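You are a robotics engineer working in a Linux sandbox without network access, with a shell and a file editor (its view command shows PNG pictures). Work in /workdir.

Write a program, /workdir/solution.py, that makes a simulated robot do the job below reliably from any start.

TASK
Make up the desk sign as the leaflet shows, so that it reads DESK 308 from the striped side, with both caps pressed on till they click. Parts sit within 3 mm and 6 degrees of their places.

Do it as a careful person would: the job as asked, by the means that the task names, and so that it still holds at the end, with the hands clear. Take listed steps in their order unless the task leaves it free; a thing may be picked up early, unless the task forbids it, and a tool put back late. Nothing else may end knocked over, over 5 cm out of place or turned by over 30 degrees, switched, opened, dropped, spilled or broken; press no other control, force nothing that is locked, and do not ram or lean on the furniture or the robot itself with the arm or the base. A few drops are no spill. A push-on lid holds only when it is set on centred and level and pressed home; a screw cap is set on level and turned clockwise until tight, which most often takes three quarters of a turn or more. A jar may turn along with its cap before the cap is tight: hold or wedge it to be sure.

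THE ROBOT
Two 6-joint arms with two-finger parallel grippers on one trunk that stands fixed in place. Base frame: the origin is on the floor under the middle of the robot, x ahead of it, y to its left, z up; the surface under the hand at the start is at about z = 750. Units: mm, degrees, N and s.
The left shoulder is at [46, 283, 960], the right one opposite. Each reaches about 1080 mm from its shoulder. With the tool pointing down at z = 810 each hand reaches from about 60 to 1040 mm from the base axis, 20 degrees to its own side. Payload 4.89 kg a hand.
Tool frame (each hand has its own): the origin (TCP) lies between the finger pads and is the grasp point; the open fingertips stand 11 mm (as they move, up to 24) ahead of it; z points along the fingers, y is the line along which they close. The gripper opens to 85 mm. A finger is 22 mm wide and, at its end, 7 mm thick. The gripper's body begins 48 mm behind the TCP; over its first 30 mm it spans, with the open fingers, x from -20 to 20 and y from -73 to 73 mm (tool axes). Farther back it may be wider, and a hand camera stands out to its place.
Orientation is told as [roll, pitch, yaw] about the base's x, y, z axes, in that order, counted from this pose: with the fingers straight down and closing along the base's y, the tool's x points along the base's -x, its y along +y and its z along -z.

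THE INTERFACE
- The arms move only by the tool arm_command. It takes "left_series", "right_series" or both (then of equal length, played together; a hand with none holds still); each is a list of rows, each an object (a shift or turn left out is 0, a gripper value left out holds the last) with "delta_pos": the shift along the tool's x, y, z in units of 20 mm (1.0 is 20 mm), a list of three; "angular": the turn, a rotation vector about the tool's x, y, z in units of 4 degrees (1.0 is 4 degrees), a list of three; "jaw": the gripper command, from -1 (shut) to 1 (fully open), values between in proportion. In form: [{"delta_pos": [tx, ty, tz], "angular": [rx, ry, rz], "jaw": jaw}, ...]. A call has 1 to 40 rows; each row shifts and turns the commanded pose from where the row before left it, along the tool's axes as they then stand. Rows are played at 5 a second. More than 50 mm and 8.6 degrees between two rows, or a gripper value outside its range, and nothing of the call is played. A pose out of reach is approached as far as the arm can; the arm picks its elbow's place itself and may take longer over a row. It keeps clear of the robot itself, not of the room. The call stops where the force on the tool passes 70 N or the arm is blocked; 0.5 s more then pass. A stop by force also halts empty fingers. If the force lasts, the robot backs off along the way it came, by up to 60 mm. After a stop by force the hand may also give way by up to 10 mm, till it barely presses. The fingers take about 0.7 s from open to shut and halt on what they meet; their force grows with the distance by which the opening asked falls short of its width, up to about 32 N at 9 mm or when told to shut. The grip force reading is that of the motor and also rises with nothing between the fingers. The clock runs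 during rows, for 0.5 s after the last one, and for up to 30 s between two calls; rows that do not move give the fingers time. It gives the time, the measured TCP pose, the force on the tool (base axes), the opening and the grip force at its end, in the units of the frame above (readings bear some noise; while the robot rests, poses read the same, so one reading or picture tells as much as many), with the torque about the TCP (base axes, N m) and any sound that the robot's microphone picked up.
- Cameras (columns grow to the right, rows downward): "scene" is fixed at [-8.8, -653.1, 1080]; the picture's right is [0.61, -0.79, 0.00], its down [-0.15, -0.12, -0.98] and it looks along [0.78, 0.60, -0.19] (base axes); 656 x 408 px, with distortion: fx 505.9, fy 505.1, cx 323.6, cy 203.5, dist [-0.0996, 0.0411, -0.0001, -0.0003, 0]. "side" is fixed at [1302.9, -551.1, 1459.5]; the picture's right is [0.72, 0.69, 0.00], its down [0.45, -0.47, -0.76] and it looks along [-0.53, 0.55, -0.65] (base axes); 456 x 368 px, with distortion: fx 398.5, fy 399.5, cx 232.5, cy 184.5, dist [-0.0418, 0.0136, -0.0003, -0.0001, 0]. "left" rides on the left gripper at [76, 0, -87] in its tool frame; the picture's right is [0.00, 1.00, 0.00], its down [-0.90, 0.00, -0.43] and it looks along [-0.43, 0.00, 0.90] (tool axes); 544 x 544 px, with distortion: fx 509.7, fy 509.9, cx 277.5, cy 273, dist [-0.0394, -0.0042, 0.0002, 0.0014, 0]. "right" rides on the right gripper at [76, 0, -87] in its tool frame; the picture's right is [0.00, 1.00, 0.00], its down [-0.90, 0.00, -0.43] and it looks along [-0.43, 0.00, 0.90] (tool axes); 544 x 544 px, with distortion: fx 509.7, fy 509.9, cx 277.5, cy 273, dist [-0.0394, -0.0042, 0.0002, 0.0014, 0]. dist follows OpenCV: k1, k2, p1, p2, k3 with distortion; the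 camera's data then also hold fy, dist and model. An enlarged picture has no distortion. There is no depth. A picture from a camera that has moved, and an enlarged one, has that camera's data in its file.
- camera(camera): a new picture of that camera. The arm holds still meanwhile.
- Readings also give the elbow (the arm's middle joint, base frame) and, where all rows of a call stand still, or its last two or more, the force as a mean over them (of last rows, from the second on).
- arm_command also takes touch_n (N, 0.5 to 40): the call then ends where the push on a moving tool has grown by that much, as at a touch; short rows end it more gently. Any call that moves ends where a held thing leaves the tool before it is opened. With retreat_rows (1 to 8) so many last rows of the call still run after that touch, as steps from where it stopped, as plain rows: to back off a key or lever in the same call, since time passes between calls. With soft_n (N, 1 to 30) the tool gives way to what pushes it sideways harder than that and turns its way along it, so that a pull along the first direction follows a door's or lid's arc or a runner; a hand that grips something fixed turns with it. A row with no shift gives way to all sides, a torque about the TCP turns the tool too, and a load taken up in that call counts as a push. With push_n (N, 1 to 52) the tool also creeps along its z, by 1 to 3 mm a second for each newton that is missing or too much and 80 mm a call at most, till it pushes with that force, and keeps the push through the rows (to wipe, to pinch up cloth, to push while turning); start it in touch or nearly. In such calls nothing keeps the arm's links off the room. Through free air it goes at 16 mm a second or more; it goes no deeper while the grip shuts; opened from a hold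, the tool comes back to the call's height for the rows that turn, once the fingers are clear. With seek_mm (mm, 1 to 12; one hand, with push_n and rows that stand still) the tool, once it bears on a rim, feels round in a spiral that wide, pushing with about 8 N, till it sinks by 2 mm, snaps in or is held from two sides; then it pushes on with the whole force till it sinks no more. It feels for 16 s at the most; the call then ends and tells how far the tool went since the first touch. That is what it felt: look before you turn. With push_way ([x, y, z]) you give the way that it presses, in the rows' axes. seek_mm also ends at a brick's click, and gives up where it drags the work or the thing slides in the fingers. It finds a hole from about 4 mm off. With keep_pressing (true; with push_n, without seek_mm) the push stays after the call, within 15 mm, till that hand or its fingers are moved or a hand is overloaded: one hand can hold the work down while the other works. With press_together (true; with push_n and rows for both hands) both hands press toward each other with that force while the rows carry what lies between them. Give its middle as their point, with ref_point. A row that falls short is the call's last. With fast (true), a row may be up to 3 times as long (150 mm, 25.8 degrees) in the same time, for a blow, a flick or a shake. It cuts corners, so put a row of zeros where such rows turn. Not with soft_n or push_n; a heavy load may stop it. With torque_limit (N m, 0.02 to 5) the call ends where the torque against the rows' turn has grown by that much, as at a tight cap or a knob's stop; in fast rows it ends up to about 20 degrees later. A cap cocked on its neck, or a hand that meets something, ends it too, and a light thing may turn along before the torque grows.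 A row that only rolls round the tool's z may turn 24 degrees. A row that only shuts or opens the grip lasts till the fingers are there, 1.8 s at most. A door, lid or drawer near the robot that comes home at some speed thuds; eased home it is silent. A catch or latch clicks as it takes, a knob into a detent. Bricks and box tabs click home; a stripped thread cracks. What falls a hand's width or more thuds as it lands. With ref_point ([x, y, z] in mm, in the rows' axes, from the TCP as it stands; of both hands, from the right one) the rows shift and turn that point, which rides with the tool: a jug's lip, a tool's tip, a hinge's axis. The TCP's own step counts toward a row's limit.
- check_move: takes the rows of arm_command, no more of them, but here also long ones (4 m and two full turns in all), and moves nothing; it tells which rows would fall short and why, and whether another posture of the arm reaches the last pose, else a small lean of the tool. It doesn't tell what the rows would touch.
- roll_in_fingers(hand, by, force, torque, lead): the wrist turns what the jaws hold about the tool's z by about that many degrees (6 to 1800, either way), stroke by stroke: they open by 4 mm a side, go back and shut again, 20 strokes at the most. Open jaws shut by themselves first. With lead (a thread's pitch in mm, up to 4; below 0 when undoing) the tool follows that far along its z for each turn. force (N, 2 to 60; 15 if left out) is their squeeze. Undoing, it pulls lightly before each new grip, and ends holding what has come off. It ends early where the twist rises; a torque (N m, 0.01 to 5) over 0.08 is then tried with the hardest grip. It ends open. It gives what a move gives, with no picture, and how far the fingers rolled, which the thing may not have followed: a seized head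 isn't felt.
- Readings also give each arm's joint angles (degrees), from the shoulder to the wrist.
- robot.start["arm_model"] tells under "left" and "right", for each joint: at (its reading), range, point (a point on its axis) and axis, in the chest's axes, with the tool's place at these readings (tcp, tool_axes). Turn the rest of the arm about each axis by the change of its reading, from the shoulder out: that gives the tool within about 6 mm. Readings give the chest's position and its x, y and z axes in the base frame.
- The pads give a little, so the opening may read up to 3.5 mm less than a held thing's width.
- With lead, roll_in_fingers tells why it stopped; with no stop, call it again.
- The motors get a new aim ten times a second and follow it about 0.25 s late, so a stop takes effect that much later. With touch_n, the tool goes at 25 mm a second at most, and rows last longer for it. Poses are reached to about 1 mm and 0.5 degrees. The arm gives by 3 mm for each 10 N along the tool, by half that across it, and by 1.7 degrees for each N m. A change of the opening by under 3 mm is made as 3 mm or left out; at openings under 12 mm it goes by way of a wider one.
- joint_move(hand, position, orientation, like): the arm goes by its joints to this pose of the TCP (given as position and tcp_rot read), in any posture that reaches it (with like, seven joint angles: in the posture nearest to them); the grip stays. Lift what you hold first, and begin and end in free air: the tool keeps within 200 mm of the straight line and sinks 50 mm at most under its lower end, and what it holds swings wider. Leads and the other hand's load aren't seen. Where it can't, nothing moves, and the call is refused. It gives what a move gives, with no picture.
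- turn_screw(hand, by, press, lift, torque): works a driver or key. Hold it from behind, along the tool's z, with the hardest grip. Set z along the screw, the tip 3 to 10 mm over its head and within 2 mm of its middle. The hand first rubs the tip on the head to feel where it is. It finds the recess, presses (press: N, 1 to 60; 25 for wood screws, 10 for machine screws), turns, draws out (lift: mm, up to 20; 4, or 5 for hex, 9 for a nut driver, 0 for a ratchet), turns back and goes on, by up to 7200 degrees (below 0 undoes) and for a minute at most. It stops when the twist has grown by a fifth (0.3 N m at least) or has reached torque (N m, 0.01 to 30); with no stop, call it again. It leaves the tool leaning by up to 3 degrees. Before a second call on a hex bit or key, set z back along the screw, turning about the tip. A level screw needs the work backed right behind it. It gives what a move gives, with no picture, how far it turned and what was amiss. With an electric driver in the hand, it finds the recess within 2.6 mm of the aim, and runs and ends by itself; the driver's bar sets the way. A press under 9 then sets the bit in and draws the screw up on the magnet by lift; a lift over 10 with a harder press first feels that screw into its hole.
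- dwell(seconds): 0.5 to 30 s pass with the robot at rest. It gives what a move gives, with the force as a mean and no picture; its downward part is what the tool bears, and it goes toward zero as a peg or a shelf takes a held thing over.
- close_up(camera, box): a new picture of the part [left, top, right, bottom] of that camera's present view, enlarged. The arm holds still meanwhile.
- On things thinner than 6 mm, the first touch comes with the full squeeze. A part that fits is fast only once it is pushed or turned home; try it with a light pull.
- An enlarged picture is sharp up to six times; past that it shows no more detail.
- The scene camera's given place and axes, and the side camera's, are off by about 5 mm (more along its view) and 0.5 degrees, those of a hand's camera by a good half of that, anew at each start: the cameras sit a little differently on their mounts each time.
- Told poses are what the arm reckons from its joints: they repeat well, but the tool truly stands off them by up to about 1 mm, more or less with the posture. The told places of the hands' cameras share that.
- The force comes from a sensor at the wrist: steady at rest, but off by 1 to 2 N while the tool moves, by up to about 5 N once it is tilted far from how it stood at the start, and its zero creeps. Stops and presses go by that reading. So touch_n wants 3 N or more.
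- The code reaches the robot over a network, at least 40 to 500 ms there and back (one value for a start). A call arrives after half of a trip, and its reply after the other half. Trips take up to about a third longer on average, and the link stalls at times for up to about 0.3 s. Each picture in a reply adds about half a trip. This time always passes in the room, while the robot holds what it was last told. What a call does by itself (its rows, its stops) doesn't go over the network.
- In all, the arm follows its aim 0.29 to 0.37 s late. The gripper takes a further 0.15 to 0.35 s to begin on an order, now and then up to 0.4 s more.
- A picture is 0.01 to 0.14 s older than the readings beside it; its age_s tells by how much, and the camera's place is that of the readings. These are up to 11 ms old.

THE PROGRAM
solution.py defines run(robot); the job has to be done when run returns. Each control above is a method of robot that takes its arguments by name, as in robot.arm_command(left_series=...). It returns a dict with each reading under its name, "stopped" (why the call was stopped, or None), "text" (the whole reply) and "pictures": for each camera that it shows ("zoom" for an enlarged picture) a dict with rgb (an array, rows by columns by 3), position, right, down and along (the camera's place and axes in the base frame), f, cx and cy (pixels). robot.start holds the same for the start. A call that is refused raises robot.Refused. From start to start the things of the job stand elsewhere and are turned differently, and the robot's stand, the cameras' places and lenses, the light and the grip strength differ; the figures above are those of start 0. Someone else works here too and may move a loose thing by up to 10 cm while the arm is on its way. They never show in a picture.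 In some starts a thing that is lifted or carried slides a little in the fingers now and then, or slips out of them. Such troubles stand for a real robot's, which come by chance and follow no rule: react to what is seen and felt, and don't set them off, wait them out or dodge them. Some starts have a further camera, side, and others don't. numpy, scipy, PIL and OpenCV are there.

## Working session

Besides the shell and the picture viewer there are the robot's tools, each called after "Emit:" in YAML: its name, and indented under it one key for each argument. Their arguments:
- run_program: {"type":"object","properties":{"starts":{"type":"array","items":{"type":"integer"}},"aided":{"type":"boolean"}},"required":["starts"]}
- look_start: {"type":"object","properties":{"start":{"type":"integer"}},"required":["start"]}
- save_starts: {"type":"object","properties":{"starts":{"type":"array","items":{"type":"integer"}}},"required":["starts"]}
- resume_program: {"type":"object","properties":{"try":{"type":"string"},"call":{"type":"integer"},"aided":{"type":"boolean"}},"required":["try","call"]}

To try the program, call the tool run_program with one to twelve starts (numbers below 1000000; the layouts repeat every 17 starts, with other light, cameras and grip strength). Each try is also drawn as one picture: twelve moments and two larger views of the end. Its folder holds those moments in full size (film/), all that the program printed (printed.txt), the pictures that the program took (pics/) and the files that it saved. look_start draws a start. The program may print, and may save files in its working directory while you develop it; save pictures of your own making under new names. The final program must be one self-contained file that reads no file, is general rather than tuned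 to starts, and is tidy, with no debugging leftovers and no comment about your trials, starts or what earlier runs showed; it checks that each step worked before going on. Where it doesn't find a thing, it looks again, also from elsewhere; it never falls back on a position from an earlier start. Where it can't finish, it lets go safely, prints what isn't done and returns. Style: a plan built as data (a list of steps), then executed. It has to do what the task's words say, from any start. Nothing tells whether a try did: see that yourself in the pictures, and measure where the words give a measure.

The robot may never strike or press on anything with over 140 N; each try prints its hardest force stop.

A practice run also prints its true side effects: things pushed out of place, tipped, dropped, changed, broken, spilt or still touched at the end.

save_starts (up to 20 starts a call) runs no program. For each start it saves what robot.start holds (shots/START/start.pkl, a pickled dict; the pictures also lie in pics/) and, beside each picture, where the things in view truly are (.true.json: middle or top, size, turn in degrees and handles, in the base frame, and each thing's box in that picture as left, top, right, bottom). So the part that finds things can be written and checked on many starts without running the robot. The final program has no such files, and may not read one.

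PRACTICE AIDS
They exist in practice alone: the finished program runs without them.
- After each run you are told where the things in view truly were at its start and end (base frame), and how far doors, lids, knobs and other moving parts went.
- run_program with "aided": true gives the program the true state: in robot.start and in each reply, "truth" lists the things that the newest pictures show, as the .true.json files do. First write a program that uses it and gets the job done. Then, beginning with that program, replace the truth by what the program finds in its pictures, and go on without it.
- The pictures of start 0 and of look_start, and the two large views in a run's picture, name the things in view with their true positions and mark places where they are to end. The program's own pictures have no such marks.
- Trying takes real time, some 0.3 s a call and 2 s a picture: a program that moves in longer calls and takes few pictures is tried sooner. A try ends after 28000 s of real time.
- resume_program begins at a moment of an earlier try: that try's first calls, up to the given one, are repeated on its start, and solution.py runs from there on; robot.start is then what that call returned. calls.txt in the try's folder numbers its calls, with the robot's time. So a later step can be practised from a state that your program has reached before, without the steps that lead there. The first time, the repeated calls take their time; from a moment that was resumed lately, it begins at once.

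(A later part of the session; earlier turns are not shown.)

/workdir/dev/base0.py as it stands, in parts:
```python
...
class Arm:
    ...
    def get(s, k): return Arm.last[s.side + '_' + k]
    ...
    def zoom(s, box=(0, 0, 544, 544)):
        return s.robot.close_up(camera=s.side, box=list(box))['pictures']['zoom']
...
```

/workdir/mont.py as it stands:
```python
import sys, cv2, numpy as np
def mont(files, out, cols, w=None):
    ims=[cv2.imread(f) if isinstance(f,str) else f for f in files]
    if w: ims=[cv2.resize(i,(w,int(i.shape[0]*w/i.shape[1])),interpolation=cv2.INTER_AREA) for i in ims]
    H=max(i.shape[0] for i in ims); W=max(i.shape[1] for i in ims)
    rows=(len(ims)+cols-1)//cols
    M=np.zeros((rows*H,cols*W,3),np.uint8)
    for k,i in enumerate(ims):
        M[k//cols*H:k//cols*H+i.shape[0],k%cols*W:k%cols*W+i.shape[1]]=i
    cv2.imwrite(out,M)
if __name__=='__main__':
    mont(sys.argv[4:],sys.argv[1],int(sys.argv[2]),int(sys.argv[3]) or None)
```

View /workdir/pics/m1.png

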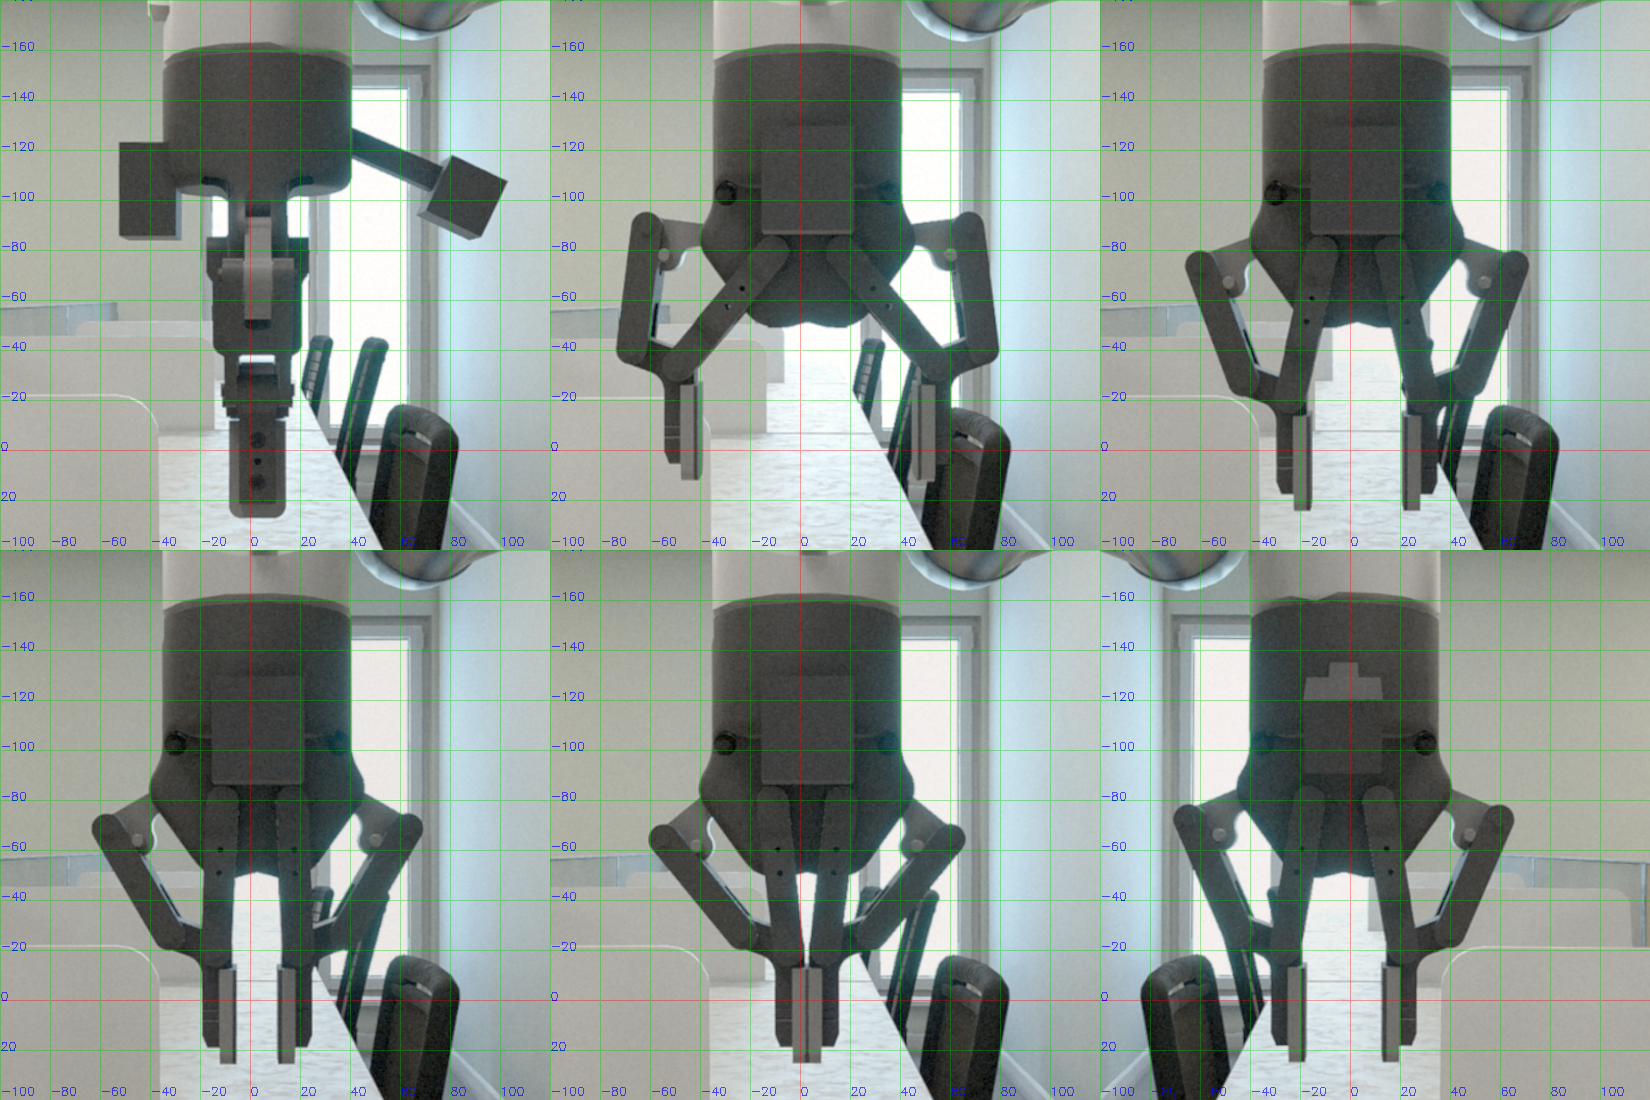

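```bash
mkdir -p /workdir/src; cd /workdir/src; cat > 1_geometry.py <<'EOF'
"""Makes up the desk sign: DESK 3 0 8 into the stand, the top rail over the pins, both caps pressed home.

Everything is found with the hand cameras, by fitting the parts' edges to the pictures. Lengths are
in mm, angles in degrees and forces in N; a pose is a 4 x 4 matrix. In a part's own axes x runs along
the text, z is up, and the printed or striped side faces -y.
"""
import itertools
from collections import namedtuple
from dataclasses import dataclass, field

import cv2
import numpy as np
from scipy import ndimage
from scipy.optimize import least_squares
from scipy.spatial.transform import Rotation

# ---------------------------------------------------------------------------------------------------
# The plan
# ---------------------------------------------------------------------------------------------------

# seat: the part's middle in the stand's axes; depth: how far it goes into its slot or onto its pin.
Step = namedtuple('Step', 'name part seat depth clicks')

PLAN = [
    Step('the DESK tile in its slot', 'DESK', (-58.2, 0, 44), 11, False),
    Step('the 3 tile in its slot', '3', (4.6, 0, 44), 11, False),
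    Step('the 0 tile in its slot', '0', (43.4, 0, 44), 11, False),
    Step('the 8 tile in its slot', '8', (82.2, 0, 44), 11, False),
    Step('the top rail on the posts', 'rail', (0, 0, 75), 22, False),
    Step('the left cap pressed on', 'cap', (-110, 0, 89.75), 8, True),
    Step('the right cap pressed on', 'cap', (110, 0, 89.75), 8, True),
]

DESK = 750.0


class Trouble(Exception):
    """Something did not go as expected; the desk has to be looked over again."""


# ---------------------------------------------------------------------------------------------------
# Geometry
# ---------------------------------------------------------------------------------------------------

X, Y, Z = np.eye(3)


def norm(vectors):
    return np.linalg.norm(vectors, axis=-1)


def unit(vectors):
    return vectors / np.maximum(norm(vectors), 1e-9)[..., None]


def frame(position=(0, 0, 0), turn=(0, 0, 0)):
    """A pose from a position and either a rotation vector or a rotation matrix."""
    pose = np.eye(4)
    pose[:3, :3] = turn if np.ndim(turn) == 2 else cv2.Rodrigues(np.radians(turn))[0]
    pose[:3, 3] = position
    return pose


def inverse(pose):
    return frame(-pose[:3, 3] @ pose[:3, :3], pose[:3, :3].T)


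def apply(pose, points):
    return np.asarray(points) @ pose[:3, :3].T + pose[:3, 3]


def shifted(pose, shift):
    return frame(pose[:3, 3] + shift, pose[:3, :3])


def turned(pose, turn, about):
    return frame(about, turn) @ shifted(pose, -np.asarray(about))


def turn_of(pose):
    return Rotation.from_matrix(pose[:3, :3]).as_rotvec(degrees=True)


def bearing(vector):
    return np.degrees(np.arctan2(vector[1], vector[0]))


Box = namedtuple('Box', 'pose half')


def box(corner, opposite):
    return Box(frame(np.add(corner, opposite) / 2), np.abs(np.subtract(opposite, corner)) / 2)


def placed(boxes, pose):
    return [Box(pose @ each.pose, each.half) for each in boxes]


def surface(solid, spacing):
    """A grid of points over the faces of a box, its corners included."""
    grid = np.array(list(itertools.product(
        *(np.linspace(-half, half, 2 + int(2 * half / spacing)) for half in solid.half))))
    return apply(solid.pose, grid[(np.abs(grid) >= solid.half - 1e-6).any(axis=1)])


def distances(points, boxes):
    """For each point, the distance to the nearest box (0 inside one)."""
    nearest = np.full(len(points), np.inf)
    for pose, half in boxes:
        outside = np.abs((points - pose[:3, 3]) @ pose[:3, :3]) - half
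        nearest = np.minimum(nearest, norm(np.maximum(outside, 0)))
    return nearest


def hidden(points, eye, boxes, inset=0.0):
    """For each point, whether a box lies between it and the eye."""
    covered = np.zeros(len(points), bool)
    for pose, half in boxes:
        start = (points - pose[:3, 3]) @ pose[:3, :3]
        way = (eye - points) @ pose[:3, :3] + 1e-9
        near, far = (inset - half - start) / way, (half - inset - start) / way
        enter, leave = np.minimum(near, far).max(axis=1), np.maximum(near, far).min(axis=1)
        covered |= (enter < leave) & (leave > 0) & (enter < 1)
    return covered


# ---------------------------------------------------------------------------------------------------
# The shapes of the things
# ---------------------------------------------------------------------------------------------------

def line(start, end, spacing, dark=None):
    """Samples of an edge, as rows of: point, direction, way to its dark side (zero if not known)."""
    start, end = np.array(start, float), np.array(end, float)
    count = max(1, round(norm(end - start) / spacing))
    points = start + (np.arange(count)[:, None] + 0.5) / count * (end - start)
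    inward = 0 * points if dark is None else unit(dark - points)
    return np.hstack([points, np.tile(unit(end - start), (count, 1)), inward])


def loop(corners, dark=False):
    """Samples round a closed outline; short sides are sampled more densely than long ones."""
    corners = np.array(corners, float)
    return np.vstack([line(a, b, np.clip(norm(b - a) / 14, 0.9, 6), corners.mean(axis=0) if dark else None)
                      for a, b in zip(corners, np.roll(corners, 1, axis=0))])


def rectangle(x0, x1, y0, y1, z, dark=False):
    return loop([(x0, y0, z), (x1, y0, z), (x1, y1, z), (x0, y1, z)], dark)


def ring(middle, radius, count):
    angles = np.arange(count) * 2 * np.pi / count
    return middle + radius * np.stack([np.cos(angles), np.sin(angles), 0 * angles], axis=1)


def creases(solid, inset):
    """Samples of the twelve edges of a box."""
    x, y, z = solid.half - inset
    rows = [rectangle(-x, x, -y, y, level) for level in (-z, z)]
    rows += [line((a, b, -z), (a, b, z), z / 6) for a in (-x, x) for b in (-y, y)]
    return np.vstack(rows) + np.r_[solid.pose[:3, 3], np.zeros(6)]


@dataclass(eq=False)
class Shape:
    """A dark convex thing is known by the outline of its hull, any other by its marked edges."""
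    boxes: list
    edges: np.ndarray = None
    hull: np.ndarray = None

    @property
    def half(self):
        return self.boxes[0].half

    def outline(self, camera):
        """Edge samples as seen by a camera whose pose is given in the shape's axes."""
        if self.hull is None:
            return self.edges
        seen = apply(inverse(camera), self.hull)
        flat = 1000 * seen[:, :2] / np.maximum(seen[:, 2:], 1)
        return loop(self.hull[cv2.convexHull(flat.astype(np.float32), returnPoints=False)[:, 0]], dark=True)


def stand_shape():
    posts = [box((side * 102, -8, 12), (side * 118, 8, 68)) for side in (-1, 1)]
    pins = [box((side * 107, -3, 68), (side * 113, 3, 90)) for side in (-1, 1)]
    edges = [rectangle(-118, 118, -31, -23, 12.2, dark=True)] + [creases(post, 0.15) for post in posts]
    edges += [line((-102, y, 27), (102, y, 27), 8) for y in (-7.65, 7.65)]
    edges += [rectangle(a, b, -2.8, 2.8, 27) for a, b in ((-100.6, -15.8), (-13.8, 23), (25, 61.8), (63.8, 100.6))]
    return Shape([box((-128, -36, 0), (128, 36, 12)), box((-103, -8, 10), (103, 8, 27))] + posts + pins,
                 edges=np.vstack(edges))


def tile_shape(width):
    half = np.array([width / 2, 2.5, 28])
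    corners = np.array(list(itertools.product((-1, 1), repeat=3)))
    return Shape([box(-half, half)], hull=np.vstack([corners * (half - 0.55 * (1 - axis)) for axis in (X, Y, Z)]))


def rail_shape():
    bar = box((-118, -8, -7), (118, 8, 7))
    holes = [loop(ring((x, 0, z), 3.35, 20), dark=True) for x in (-110, 110) for z in (-7, 7)]
    return Shape([bar], edges=np.vstack([creases(bar, 0.25)] + holes))


def cap_shape():
    profile = ((7.3, -7.75), (7.8, -7.2), (7.8, 4.8), (7.2, 6.1), (4.5, 7.2), (1, 7.75))
    return Shape([box((-7.8, -7.8, -7.75), (7.8, 7.8, 7.75))],
                 hull=np.vstack([ring(z * Z, radius, 40) for radius, z in profile]))


def block_shape(length):
    wood = box((-length / 2, -24, 0), (length / 2, 24, 18))
    return Shape([wood], edges=creases(wood, 0.3))


STAND, RAIL, CAP = stand_shape(), rail_shape(), cap_shape()
WORD_TILE, DIGIT_TILE = tile_shape(84), tile_shape(36)
TILES = (WORD_TILE, DIGIT_TILE)
BLOCK_SLOTS = {
    block_shape(210): ((-75, DIGIT_TILE), (0, WORD_TILE), (75, DIGIT_TILE)),
    block_shape(170): ((-55, DIGIT_TILE), (0, DIGIT_TILE), (55, DIGIT_TILE)),
}


def shape_of(part):
    return {'DESK': WORD_TILE, 'rail': RAIL, 'cap': CAP}.get(part, DIGIT_TILE)


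@dataclass(eq=False)
class Thing:
    shape: Shape
    pose: np.ndarray
    label: str = ''

    @property
    def position(self):
        return self.pose[:3, 3]


def solids(things):
    return [solid for thing in things for solid in placed(thing.shape.boxes, thing.pose)]


def fingertip(opening):
    """How far the fingertips stand ahead of the TCP."""
    return np.sqrt(57 ** 2 - (opening / 2 - 6) ** 2) - 33


def gripper_boxes(opening):
    """The gripper in its tool's axes, the two pads first."""
    gap, tip = opening / 2, fingertip(opening)
    finger = [(11, gap, gap + 7, tip - 37.5, tip), (8, gap + 7, gap + 13, tip - 40, tip - 6),
              (14, gap + 0.5, gap + 29, tip - 56, tip - 37), (19.5, min(gap + 1, 7), max(gap + 14, 20), -84, tip - 56),
              (6, 20, max(63, gap + 32), -94, tip - 50)]
    return ([box((-x, side * y0, z0), (x, side * y1, z1)) for x, y0, y1, z0, z1 in finger for side in (-1, 1)]
            + [box((-20, -42, -100), (20, 42, -48)), box((-38, -38, -190), (38, 38, -100)),
               box((-55, -17, -122), (-30, 17, -84))])


CAMERA = frame((76, 0, -87), np.array([[0, 1, 0], [-0.9025, 0, -0.4307], [-0.4307, 0, 0.9025]]).T)
CAMERA_BOX = Box(CAMERA @ frame((0, 0, -14)), np.array([15, 14, 14]))
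EOF
cat > 2_vision.py <<'EOF'
# ---------------------------------------------------------------------------------------------------
# Pictures, and fitting shapes to them
# ---------------------------------------------------------------------------------------------------

class View:
    """An undistorted picture. mount, the true camera in the told camera's axes, is shared with the hand."""

    def __init__(self, picture, mount, blockers):
        axes = np.array([picture['right'], picture['down'], picture['along']]).T
        self.told = frame(picture['position'], Rotation.from_matrix(axes).as_matrix())
        self.mount, self.blockers = mount, blockers
        self.focal = picture['f']
        self.centre = np.array([picture['cx'], picture['cy']]) - 0.5
        self.rgb = np.asarray(picture['rgb'], np.float32)

    @property
    def camera(self):
        return self.told @ self.mount

    @property
    def eye(self):
        return self.camera[:3, 3]

    def scale(self, point):
        """Pixels to the mm at a point."""
        return self.focal / max((point - self.eye) @ self.camera[:3, 2], 30)

    def project(self, points, camera=None):
        seen = apply(inverse(self.camera if camera is None else camera), points)
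        return seen[..., :2] / np.maximum(seen[..., 2:], 1) * self.focal + self.centre

    def ray(self, pixels):
        flat = (np.asarray(pixels) - self.centre) / self.focal
        return unit(flat @ self.camera[:3, :2].T + self.camera[:3, 2])

    def ground(self, pixels, height):
        """Where the pixels' rays meet the level plane so far above the desk."""
        way = self.ray(pixels)
        return self.eye + way * (DESK + height - self.eye[2]) / np.minimum(way[..., 2:], -0.05)

    def sees(self, points, boxes=()):
        pixels = self.project(points)
        inside = ((pixels > 3) & (pixels < np.array(self.rgb.shape[1::-1]) - 4)).all(axis=1)
        return inside & ~hidden(points, self.eye, self.blockers, -0.8) & ~hidden(points, self.eye, boxes, 0.45)

    def sample(self, pixels, image=None):
        """The picture's values (or another image's) at a two-dimensional array of pixels."""
        return cv2.remap(self.rgb if image is None else image, pixels.astype(np.float32), None,
                         cv2.INTER_LINEAR, borderMode=cv2.BORDER_REPLICATE)


def nudged(pose, change):
    """The pose after a small shift and turn in its own axes."""
    return pose @ frame(change[:3], change[3:])


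class Trace:
    """How strong an edge the picture has at each distance across a shape's visible edges."""

    STEP = 0.5
    FAINT = 0.018

    def __init__(self, view, shape, pose, reach, boxes):
        rows = shape.outline(inverse(pose) @ view.camera)
        own = placed(shape.boxes, pose) if shape.hull is None else []
        rows = rows[view.sees(apply(pose, rows[:, :3]), list(boxes) + own)]
        self.view, self.points = view, rows[:, :3]
        if not len(rows):
            return
        self.scale = view.scale(apply(pose, self.points.mean(axis=0)))
        self.pixels = view.project(apply(pose, self.points))
        along = unit(view.project(apply(pose, self.points + 0.1 * rows[:, 3:6])) - self.pixels)
        self.across = along[:, ::-1] * (1, -1)
        darker = np.sign(self.offsets(view.project(apply(pose, self.points + 0.1 * rows[:, 6:]))))
        self.slopes = np.stack([self.offsets(view.project(apply(nudged(pose, change), self.points))) / 0.1
                                for change in 0.1 * np.eye(6)], axis=1)

        self.middle = int((reach * self.scale + 5) / self.STEP)
        steps = np.arange(-self.middle, self.middle + 1) * self.STEP
        lines = self.pixels[:, None] + steps[:, None] * self.across[:, None]
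        profile = np.mean([view.sample(lines + side * along[:, None]) for side in (-1.5, -0.5, 0.5, 1.5)], axis=0)
        rise = ndimage.gaussian_filter1d(profile, 1.6, axis=1, order=1) / self.STEP
        rise /= profile.mean(axis=(1, 2), keepdims=True) + 40
        self.strength = np.sqrt((rise ** 2).mean(axis=2)) * (darker[:, None] * rise.sum(axis=2) <= 0)

    def offsets(self, pixels):
        return ((pixels - self.pixels) * self.across).sum(axis=1)

    def merit(self, changes, slack):
        """For each change of pose, how many samples come within slack (mm) of an edge."""
        clear = self.strength ** 2 / (self.strength ** 2 + (2.5 * self.FAINT) ** 2)
        width = 1 + 2 * int(slack * self.scale / self.STEP)
        clear = ndimage.uniform_filter1d(ndimage.maximum_filter1d(clear, width, axis=1), width, axis=1)
        index = np.rint(changes @ self.slopes.T / self.STEP + self.middle).astype(int)
        return clear[np.arange(len(clear)), np.clip(index, 0, 2 * self.middle)].sum(axis=1)

    def snap(self, slack):
        """Picks the edge that is strong and near for each sample; found is nan where there is none."""
        low, mid, high = self.strength[:, :-2], self.strength[:, 1:-1], self.strength[:, 2:]
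        place = np.arange(1 - self.middle, self.middle) + (low - high) / np.minimum(2 * (low - 2 * mid + high), -1e-9)
        away = place * self.STEP / max(slack * self.scale, 1.2)
        peaks = (mid > low) & (mid >= high) & (mid > self.FAINT) & (np.abs(away) < 2)
        best = np.arange(len(mid)), np.where(peaks, mid / (1 + away ** 2), 0).argmax(axis=1)
        self.found = np.where(peaks[best], place[best] * self.STEP, np.nan)
        return self

    def misses(self, pose, camera=None):
        """Pixels between the shape's edges at this pose and the edges found; nan where there is none."""
        return self.offsets(self.view.project(apply(pose, self.points), camera)) - self.found

    def hits(self, pose):
        return np.abs(self.misses(pose)) < max(0.9, 0.35 * self.scale)


def trace_all(views, shape, pose, reach, boxes):
    traces = [Trace(view, shape, pose, reach, boxes) for view in views]
    return [trace for trace in traces if len(trace.points) >= 8]


def solve(misses, spread):
    """The changes, each about as large as its spread, that bring the misses to zero, outliers aside."""
    spread = np.array(spread, float)
    free = np.eye(len(spread))[spread > 0] * spread

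    def residuals(values):
        off = np.nan_to_num(np.concatenate(misses(values @ free))) / 0.5
        return np.r_[np.sign(off) * np.sqrt(np.log1p(off ** 2)), 2 * values]

    def slopes(values):
        here = residuals(values)
        return np.stack([(residuals(values + step) - here) / 1e-4 for step in 1e-4 * np.eye(len(free))], axis=1)

    return least_squares(residuals, np.zeros(len(free)), slopes, max_nfev=30).x @ free


# support: the share of the visible edges that were found; weakest: the same for the worst-fixed direction.
Fit = namedtuple('Fit', 'pose support weakest traces')


def fit(shape, pose, views, spread, boxes=()):
    """Fits a shape to the views. spread: how far off the pose may be along and about its own axes."""
    spread = np.array(spread, float)
    lever = np.radians([norm(np.delete(shape.half, axis)) for axis in range(3)])
    doubt = max(spread[:3].max(), (spread[3:] * lever).max())
    random = np.random.default_rng(0)
    share = 1.0
    while share * doubt > 0.7:
        traces = trace_all(views, shape, pose, 2 * share * doubt, boxes)
        if not traces:
            return Fit(pose, 0.0, 0.0, [])
        changes = random.uniform(-share, share, (2500, 6)) * spread
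        merit = sum(trace.merit(changes, share * doubt / 9) for trace in traces)
        pose = nudged(pose, changes[merit.argmax()])
        share /= 3
    for slack in (0.6, 0.3):
        traces = [trace.snap(slack) for trace in trace_all(views, shape, pose, 2 * slack, boxes)]
        if not traces:
            return Fit(pose, 0.0, 0.0, [])
        pose = nudged(pose, solve(lambda change: [trace.misses(nudged(pose, change)) for trace in traces], spread))
    hits = np.concatenate([trace.hits(pose) for trace in traces])
    weight = unit(np.vstack([trace.slopes[:, :3] for trace in traces]))[:, spread[:3] >= 1] ** 2
    weakest = (hits @ weight / (weight.sum(axis=0) + 0.5)).min(initial=1.0)
    return Fit(pose, hits.mean(), weakest, traces)


def calibrate(fits, mount):
    """Corrects a camera's mount so that fits of one level thing from several sides agree; gives its pose."""
    traces = [each.traces[0] for each in fits]
    pose = frame(np.r_[fits[0].pose[:2, 3], DESK], bearing(fits[0].pose[:3, 0]) * Z)

    def misses(change):
        return [trace.misses(nudged(pose, change[:6]), trace.view.told @ nudged(mount, change[6:])) for trace in traces]

    spread = np.array([20, 20, 0.3, 0, 0, 5, 4, 4, 6, 0.4, 0.4, 0.4])
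    rough = solve(lambda change: [each / 12 for each in misses(change)], spread)
    change = rough + solve(lambda change: misses(rough + change), spread / 4)
    mount[:] = nudged(mount, change[6:])
    return nudged(pose, change[:6])
EOF
cat > 4_motion.py <<'EOF'
# ---------------------------------------------------------------------------------------------------
# The arms
# ---------------------------------------------------------------------------------------------------

# slack: how much farther the arm could stretch; twist: the last joint; links: points along wrist and forearm.
Posture = namedtuple('Posture', 'slack twist links')


class Arm:
    """The kinematics of one arm, elbow up, from the robot's own model of it."""

    def __init__(self, model, chest):
        points, axes = np.array(model['point']), np.array(model['axis'])
        side = axes[1] * np.sign(axes[1][1])
        flat = points - np.outer(points @ side, side)
        self.base = points[0] + chest
        self.offset = (points[6] - points[0]) @ side
        self.upper, self.fore = norm(flat[3] - flat[1]), norm(flat[4] - flat[3])
        self.knuckle = abs((points[6] - points[4]) @ axes[5])
        self.tool = abs((model['tcp'] - points[5]) @ axes[6])

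    def wrist_axes(self, position, pointing):
        """The wrist's middle, the normal of the arm's plane and the direction of the last link but one."""
        wrist = position - self.tool * pointing
        out = (wrist - self.base)[:2]
        heading = np.arctan2(out[1], out[0]) - np.arcsin(np.clip(self.offset / norm(out), -1, 1))
        side = np.array([-np.sin(heading), np.cos(heading), 0])
        return wrist, side, unit(np.cross(pointing, side))

    def posture(self, pose):
        wrist, side, link = self.wrist_axes(pose[:3, 3], pose[:3, 2])
        bend = wrist - self.knuckle * link
        end = bend - self.offset * side
        span = norm(end - self.base)
        opening = np.arccos(np.clip((self.upper ** 2 + span ** 2 - self.fore ** 2) / (2 * self.upper * span), -1, 1))
        way = (end - self.base) / span
        elbow = self.base + self.upper * (np.cos(opening) * way + np.sin(opening) * np.cross(way, side))
        twist = np.degrees(np.arctan2(link @ pose[:3, 1], -link @ pose[:3, 0]))
        links = np.vstack([np.linspace(wrist, bend, 3), np.linspace(bend, end, 4), np.linspace(end, elbow, 8)])
        return Posture(self.upper + self.fore - span, twist, links)

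    def reaches(self, pose, slack=4.0):
        posture = self.posture(pose)
        return posture.slack >= slack and abs(posture.twist) <= 170

    def raised(self, pose, height):
        """The pose lifted to a height, and drawn in toward the shoulder as far as the reach needs."""
        pose = shifted(pose, max(0, height - pose[2, 3]) * Z)
        inward = unit((self.base - pose[:3, 3]) * (1, 1, 0))
        for _ in range(80):
            if self.posture(pose).slack >= 3:
                break
            pose = shifted(pose, 4 * inward)
        return pose

    def sweep(self, start, end, pace):
        """Poses, one to a row, from start to end, with the last joint kept within its range."""
        twists = self.posture(start).twist, self.posture(end).twist

        def between(share):
            mix = start + share * (end - start)
            pointing = unit(mix[:3, 2])
            link = self.wrist_axes(mix[:3, 3], pointing)[2]
            straight = frame(mix[:3, 3], np.array([-link, np.cross(link, pointing), pointing]).T)
            return straight @ frame(turn=(twists[0] + share * (twists[1] - twists[0])) * Z)

        probes = [between(share) for share in np.linspace(0, 1, 7)]
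        turn = 6 * max(norm(turn_of(inverse(a) @ b)) for a, b in zip(probes, probes[1:]))
        count = int(np.ceil(max(norm(end[:3, 3] - start[:3, 3]) / pace, turn / 7.5) - 0.01))
        return [between((row + 1) / count) for row in range(count)]


@functools.lru_cache(maxsize=None)
def hand_points(opening):
    """Points over the hand, and the room that each of them needs."""
    boxes = gripper_boxes(opening) + [CAMERA_BOX]
    groups = [surface(solid, 5 if index < 2 else 8 if index < 6 else 16) for index, solid in enumerate(boxes)]
    room = [np.full(len(group), 0.8 if index < 2 else 2 if index < 8 else 5) for index, group in enumerate(groups)]
    return np.vstack(groups), np.concatenate(room)


class Hand:
    """One arm with its gripper and camera. load is the thing it holds, with its pose in the tool's axes."""

    LINK_RADIUS = 55

    def __init__(self, robot, side):
        self.robot, self.side = robot, side
        self.arm = Arm(robot.start['arm_model'][side], np.array(robot.start['chest position']))
        self.rest = frame((430, self.arm.base[1], DESK + 350), 180 * Y)
        self.mount = np.eye(4)
        self.calibrated = False
        self.camera_offsets = []
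        self.load = None
        self.sounds = ''
        self.read(robot.start)
        self.aim = self.pose

    def read(self, reply):
        turn = Rotation.from_euler('xyz', reply[f'{self.side}_tcp_rot'], degrees=True).as_matrix()
        self.pose = frame(reply[f'{self.side}_position'], turn @ np.diag([-1.0, 1.0, -1.0]))
        self.opening = reply[f'{self.side}_gripper_width']
        self.sounds += ' ' + str(reply.get('heard') or '')

    def held_pose(self):
        return self.pose @ self.load.pose

    def command(self, rows, **options):
        """Plays rows; tells whether they were stopped."""
        reply = self.robot.arm_command(**{f'{self.side}_series': rows}, **options)
        self.read(reply)
        if reply['stopped']:
            self.aim = self.pose
        if self.load and self.opening < 2:
            label, self.load = self.load.label, None
            raise Trouble(f'the {label} slipped out of the fingers')
        return bool(reply['stopped'])

    def follow(self, path, settle=0, **options):
        """Goes through poses, one to a row; tells whether the hand was stopped on the way."""
        rows = []
        for pose in path:
            step = inverse(self.aim) @ pose
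            rows.append({'delta_pos': (step[:3, 3] / 20).tolist(), 'angular': (turn_of(step) / 4).tolist()})
            self.aim = pose
        rows += [{}] * settle
        return any(self.command(rows[first:first + 40], **options) for first in range(0, len(rows), 40))

    def feel(self, goal, force=6, pace=5):
        """Moves in a straight line till it touches something; tells whether it did."""
        return self.follow(self.arm.sweep(self.aim, goal, pace), touch_n=force)

    def glide(self, path):
        """Follows a path through free air to its end."""
        if not path:
            return
        if self.follow(path, settle=1):
            self.follow([], settle=4)
            raise Trouble(f'the {self.side} arm was stopped on its way')
        if norm(self.pose[:3, 3] - path[-1][:3, 3]) > 2.5:
            self.aim = self.pose
            if norm(self.pose[:3, 3] - path[-1][:3, 3]) > 8:
                raise Trouble(f'the {self.side} arm fell short')
            self.follow(path[-1:], settle=1)

    def move(self, goal, pace=10):
        self.glide(self.arm.sweep(self.aim, goal, pace))

    def clearance(self, pose, opening, boxes, cargo=()):
        """The least room, beyond what is needed, between hand, arm and cargo and the boxes or the desk."""
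        points, room = hand_points(round(opening))
        links = self.arm.posture(pose).links
        points = np.vstack([apply(pose, np.vstack([points, *cargo])), links])
        room = np.r_[room, np.zeros(len(points) - len(room) - len(links)), np.full(len(links), self.LINK_RADIUS)]
        return (np.minimum(distances(points, boxes), points[:, 2] - DESK) - room).min()

    def cargo(self):
        """Points over the load, as it is held and as it would hang after sliding down in the fingers."""
        if not self.load:
            return []
        points = apply(self.load.pose, surface(self.load.shape.boxes[0], 10))
        return [points, points - self.pose[2, :3] * min(35, 2 * self.load.shape.half[2])]

    def travel(self, goal, boxes):
        """Goes to a pose by the lowest way that keeps well clear of the boxes."""
        start, cargo = self.aim, self.cargo()
        ends = [(pose, self.clearance(pose, self.opening, boxes, cargo)) for pose in (start, goal)]
        over = frame((600, self.arm.base[1] / 2, 0), 180 * Y)

        def margin(pose):
            wanted = min(min(room, 20) - 1 + 0.3 * (norm(pose[:2, 3] - end[:2, 3]) + norm(turn_of(inverse(end) @ pose)))
                         for end, room in ends)
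            return self.clearance(pose, self.opening, boxes, cargo) - min(wanted, 25)

        ways = []
        for detour, height in itertools.product(([], [over]), (130, 170, 220, 290)):
            knots = [start] + [self.arm.raised(pose, DESK + height) for pose in [start] + detour + [goal]] + [goal]
            path = [pose for a, b in zip(knots, knots[1:]) for pose in self.arm.sweep(a, b, 25 if cargo else 35)]
            ways.append((min(map(margin, path), default=0), path))
            if ways[-1][0] >= 0:
                break
        least, path = max(ways, key=lambda way: way[0])
        if least < -15:
            raise Trouble(f'the {self.side} arm has no clear way')
        self.glide(path)

    def align(self, goal, points, hop):
        """Brings points of the tool over their places at a goal. Tiny moves are coarse, so it hops there anew."""
        drifts = [np.zeros(6)]
        for attempt in range(10):
            if norm((apply(self.pose, points) - apply(goal, points))[:, :2]).max() < 0.3 + 0.04 * attempt:
                return
            drift = inverse(self.aim) @ self.pose
            drifts.append(np.r_[drift[:3, 3], turn_of(drift)])
            aim = nudged(goal, -np.mean(drifts, axis=0))
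            self.follow([shifted(aim, hop), aim], settle=1)

    def open(self, opening):
        if self.load or abs(opening - self.opening) > 3:
            self.load = None
            self.command([{'jaw': opening / 42.5 - 1}])

    def shut(self):
        self.command([{'jaw': -1}])

    def look(self, points=None):
        """Takes a picture: of all that the camera sees, or enlarged round some points."""
        sample = self.robot.start['pictures'][self.side]
        size = np.array(sample['rgb'].shape[1::-1])
        low, high = 0 * size, size
        if points is not None:
            seen = apply(inverse(self.pose @ CAMERA @ self.mount), points)
            pixels = np.clip(seen[:, :2] / np.maximum(seen[:, 2:], 1) * sample['f'] + (sample['cx'], sample['cy']), 0, size)
            side = np.clip(np.ptp(pixels, axis=0).max() + 60, 130, size.min())
            low = np.clip((pixels.min(axis=0) + pixels.max(axis=0) - side) / 2, 0, size - side)
            high = low + side
        reply = self.robot.close_up(camera=self.side, box=[int(value) for value in (*low, *high)])
        view = View(reply['pictures']['zoom'], self.mount, placed(gripper_boxes(self.opening), self.pose))
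        self.camera_offsets.append(inverse(view.told) @ self.pose)
        self.pose = view.told @ np.mean(self.camera_offsets, axis=0)
        return view

    def viewpoint(self, target, heading, tilt, distance, boxes):
        """(How far off, the tool's pose) for the nearest thing to a look along heading, tilt from plumb."""
        camera = frame(target, heading * Z) @ frame(turn=(180 - tilt) * Y) @ frame(turn=90 * Z) @ frame(-distance * Z)
        ideal = camera @ inverse(CAMERA)
        hinge = unit(np.cross(Z, self.arm.base - target))
        options = itertools.product(range(0, 90, 6), (0, 15, -15, 30, -30, 60, -60, 90, -90))
        for lean, swing in sorted(options, key=lambda option: option[0] + 0.6 * abs(option[1])):
            pose = turned(turned(ideal, swing * Z, target), lean * hinge, target)
            if pose[2, 2] < -0.55 and self.arm.reaches(pose, 12) and self.clearance(pose, 85, boxes, self.cargo()) > 25:
                return lean + 0.6 * abs(swing), pose
        return np.inf, None
EOF
sed -i 's/^import itertools/import functools\nimport itertools/; s/from dataclasses import dataclass, field/from dataclasses import dataclass/' 1_geometry.py
cd /workdir; cat > dev/lib.py <<'EOF'
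import glob,json,pickle,sys,os
sys.path.insert(0,'/workdir')
from mont import mont
for f in sorted(glob.glob('/workdir/src/[0-9]*.py')): exec(compile(open(f).read(),f,'exec'),globals())
np.set_printoptions(suppress=True,precision=2,linewidth=200)
def loadpic(path):
    j=json.load(open(path[:-4]+'.json')); j['rgb']=cv2.imread(path)[...,::-1]; return j
def draw(view,fits):
    im=np.ascontiguousarray(view.rgb[...,::-1]).astype(np.uint8)
    for f in fits:
        for t in f.traces:
            if t.view is view:
                for a,h in zip(view.project(apply(f.pose,t.points)),t.hits(f.pose)): cv2.circle(im,tuple(int(round(c*16)) for c in a),14,(0,255,0) if h else (0,0,255),-1,cv2.LINE_AA,4)
    return im
def ps(p): return f"{p[:3,3].round(2)} {Rotation.from_matrix(p[:3,:3]).as_euler('ZYX',degrees=True).round(2)}"
EOF
cat > dev/t1.py <<'EOF'
from lib import *
import time
M=np.eye(4)
def V(i,run='003',M=M):
    p=loadpic(f'/workdir/runs/{run}_start0/pics/{i:03d}_zoom.png'); v=View(p,M,[]); v.blockers=placed(gripper_boxes(85),v.told@inverse(CAMERA)); return v
vs=[V(i) for i in (3,16,18,23,25)]; t=time.time()
fs=[fit(STAND,frame((664,6,750),-129*Z),[v],(12,12,8,0,0,3)) for v in vs]
for f in fs: print(ps(f.pose),f.support,f.weakest)
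P=calibrate(fs,M); print(ps(P),M[:3,3],turn_of(M),time.time()-t); ims=[]
for v in vs:
    f=fit(STAND,nudged(P,np.array([2,-2,0,0,0,.5])),[v],(3,3,0,0,0,1)); print(ps(f.pose),f.support,f.weakest)
ims.append(draw(v,[f]))
for s in ([30,0,0],[0,20,0],[10,9,0]):
    f=fit(STAND,P@frame(s),[v],(3,3,0,0,0,1)); print('wrong',f.support,f.weakest)
for shape,pose,ii in ((CAP,frame((822,-113,757.75)),(34,16)),(RAIL,frame((707,-305,757),65*Z),(28,40)),(WORD_TILE,frame((946,-285,784),-100*Z),(36,)),(DIGIT_TILE,frame((929,-361,784),-100*Z),(36,))):
    for i in ii:
        v=V(i); f=fit(shape,pose,[v],(5,5,0,0,0,0 if shape is CAP else 3),placed(list(BLOCK_SLOTS)[0].boxes,frame((944.5,-287.6,750),-101.5*Z))); print(ps(f.pose),f.support,f.weakest)
        if i==ii[0] and shape is not DIGIT_TILE: ims.append(draw(v,[f]))
mont(ims,'/workdir/pics/m1.png',4,400)
# glyphs
fs=sorted(glob.glob('/workdir/runs/013_start0/pics/*zoom.png'))[8:]; G={}
for f,lab,(c,y,o) in zip(fs,['6','DESK','3','8','5','0'],[((944.5,-287.6,784),-101.5,o) for o in (-75,0,75)]+[((849.7,203,784),-106,o) for o in (-55,0,55)]):
    v=V(int(f[-12:-9]),'013',M if y>-103 else np.eye(4)); B=frame(c,y*Z); sh=shape_of(lab)
    r=fit(sh,B@frame((o,0,0)),[v],(6,6,.3 if y>-103 else 3,0,0,1),placed(list(BLOCK_SLOTS)[0].boxes,shifted(B,-34*Z))); print(lab,ps(r.pose),r.support)
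    zz,xx=np.meshgrid(np.arange(28,-28,-.25)-.125,np.arange(-sh.half[0],sh.half[0],.25)+.125,indexing='ij')
    G[lab]=v.sample(v.project(apply(r.pose,np.stack([xx,xx*0-2.5,zz],-1))))
    m=G[lab][8:172,8:-8,1]>85; ys,xs=np.nonzero(m); print('  z',28-(ys.min()+8)/4,28-(ys.max()+9)/4,'x',(xs.min()+8)/4-sh.half[0],(xs.max()+9)/4-sh.half[0])
pickle.dump(G,open('/workdir/dev/glyphs.pkl','wb'))
im=np.hstack(list(G.values()))[...,::-1].astype(np.uint8); a=cv2.imread('/workdir/pics/m1.png'); cv2.imwrite('/workdir/pics/m1.png',np.vstack([a,np.pad(im,((0,0),(0,1600-im.shape[1]),(0,0)))]))
EOF
cd dev; python3 t1.py
```

```text
[663.01   7.22 747.47] [-130.41    0.      0.  ] 0.7157676348547718 0.3189019960753409
[665.62   6.65 746.17] [-130.32    0.      0.  ] 0.9416498993963782 0.8978990866309963
[666.25   5.76 750.32] [-130.17    0.      0.  ] 0.960880195599022 0.9443958592193158
[664.5   15.28 746.02] [-130.41    0.      0.  ] 0.8544303797468354 0.8345149529881015
[655.79  14.43 746.24] [-130.35    0.      0.  ] 0.9394572025052192 0.9221713134083179
[660.65  10.5  750.06] [-130.52    0.      0.  ] [-0.44 -3.84 -6.15] [0.02 0.04 0.16] 0.5413877964019775
[660.65  10.64 750.06] [-130.52    0.      0.  ] 0.86875 0.8629273033266246
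[660.77  10.53 750.06] [-130.49    0.      0.  ] 0.9295774647887324 0.8765589850571882
[660.53  10.49 750.06] [-130.49    0.      0.  ] 0.9325396825396826 0.9067000554395144
[660.59  10.42 750.06] [-130.57    0.      0.  ] 0.907563025210084 0.898073264036256
[660.61  10.54 750.06] [-130.54    0.      0.  ] 0.9478079331941545 0.9224880055200758
wrong 0.5330490405117271 0.12679175521482847
wrong 0.21971252566735114 0.10387694260634744
wrong 0.36438923395445133 0.1350356029127927
[ 820.36 -115.74  757.75] [0. 0. 0.] 0.5138888888888888 0.3971921464051028
[ 820.66 -116.49  757.75] [0. 0. 0.] 1.0 0.9804600274652692
[ 704.54 -308.07  757.  ] [66.37  0.    0.  ] 0.7630331753554502 0.7130823731762885
[ 704.95 -308.04  757.  ] [66.42  0.    0.  ] 0.6398104265402843 0.6245908091956568
[ 943.89 -287.53  784.  ] [-101.42    0.      0.  ] 0.9782608695652174 0.9110113761416567
[ 929.07 -361.05  784.  ] [-100.    0.    0.] 1.0 0.9382809353117372
6 [ 960.24 -214.16  783.38] [-101.17    0.      0.  ] 1.0
  z 18.0 -10.25 x -9.75 10.0
DESK [ 944.75 -287.43  783.62] [-101.38    0.      0.  ] 0.8913043478260869
  z 10.5 -5.25 x -26.75 27.5
3 [ 930.22 -361.02  783.29] [-101.32    0.      0.  ] 0.9782608695652174
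  z 18.0 -10.25 x -9.75 9.25
8 [862.86 253.97 786.27] [-105.74    0.      0.  ] 0.9791666666666666
  z 17.75 -10.25 x -10.0 10.0
5 [847.3  201.39 784.49] [-106.1    0.     0. ] 0.9782608695652174
  z 19.25 -8.0 x -9.0 10.25
0 [831.73 148.43 784.28] [-106.18    0.      0.  ] 0.9565217391304348
  z 19.5 -8.0 x -10.5 10.5
```

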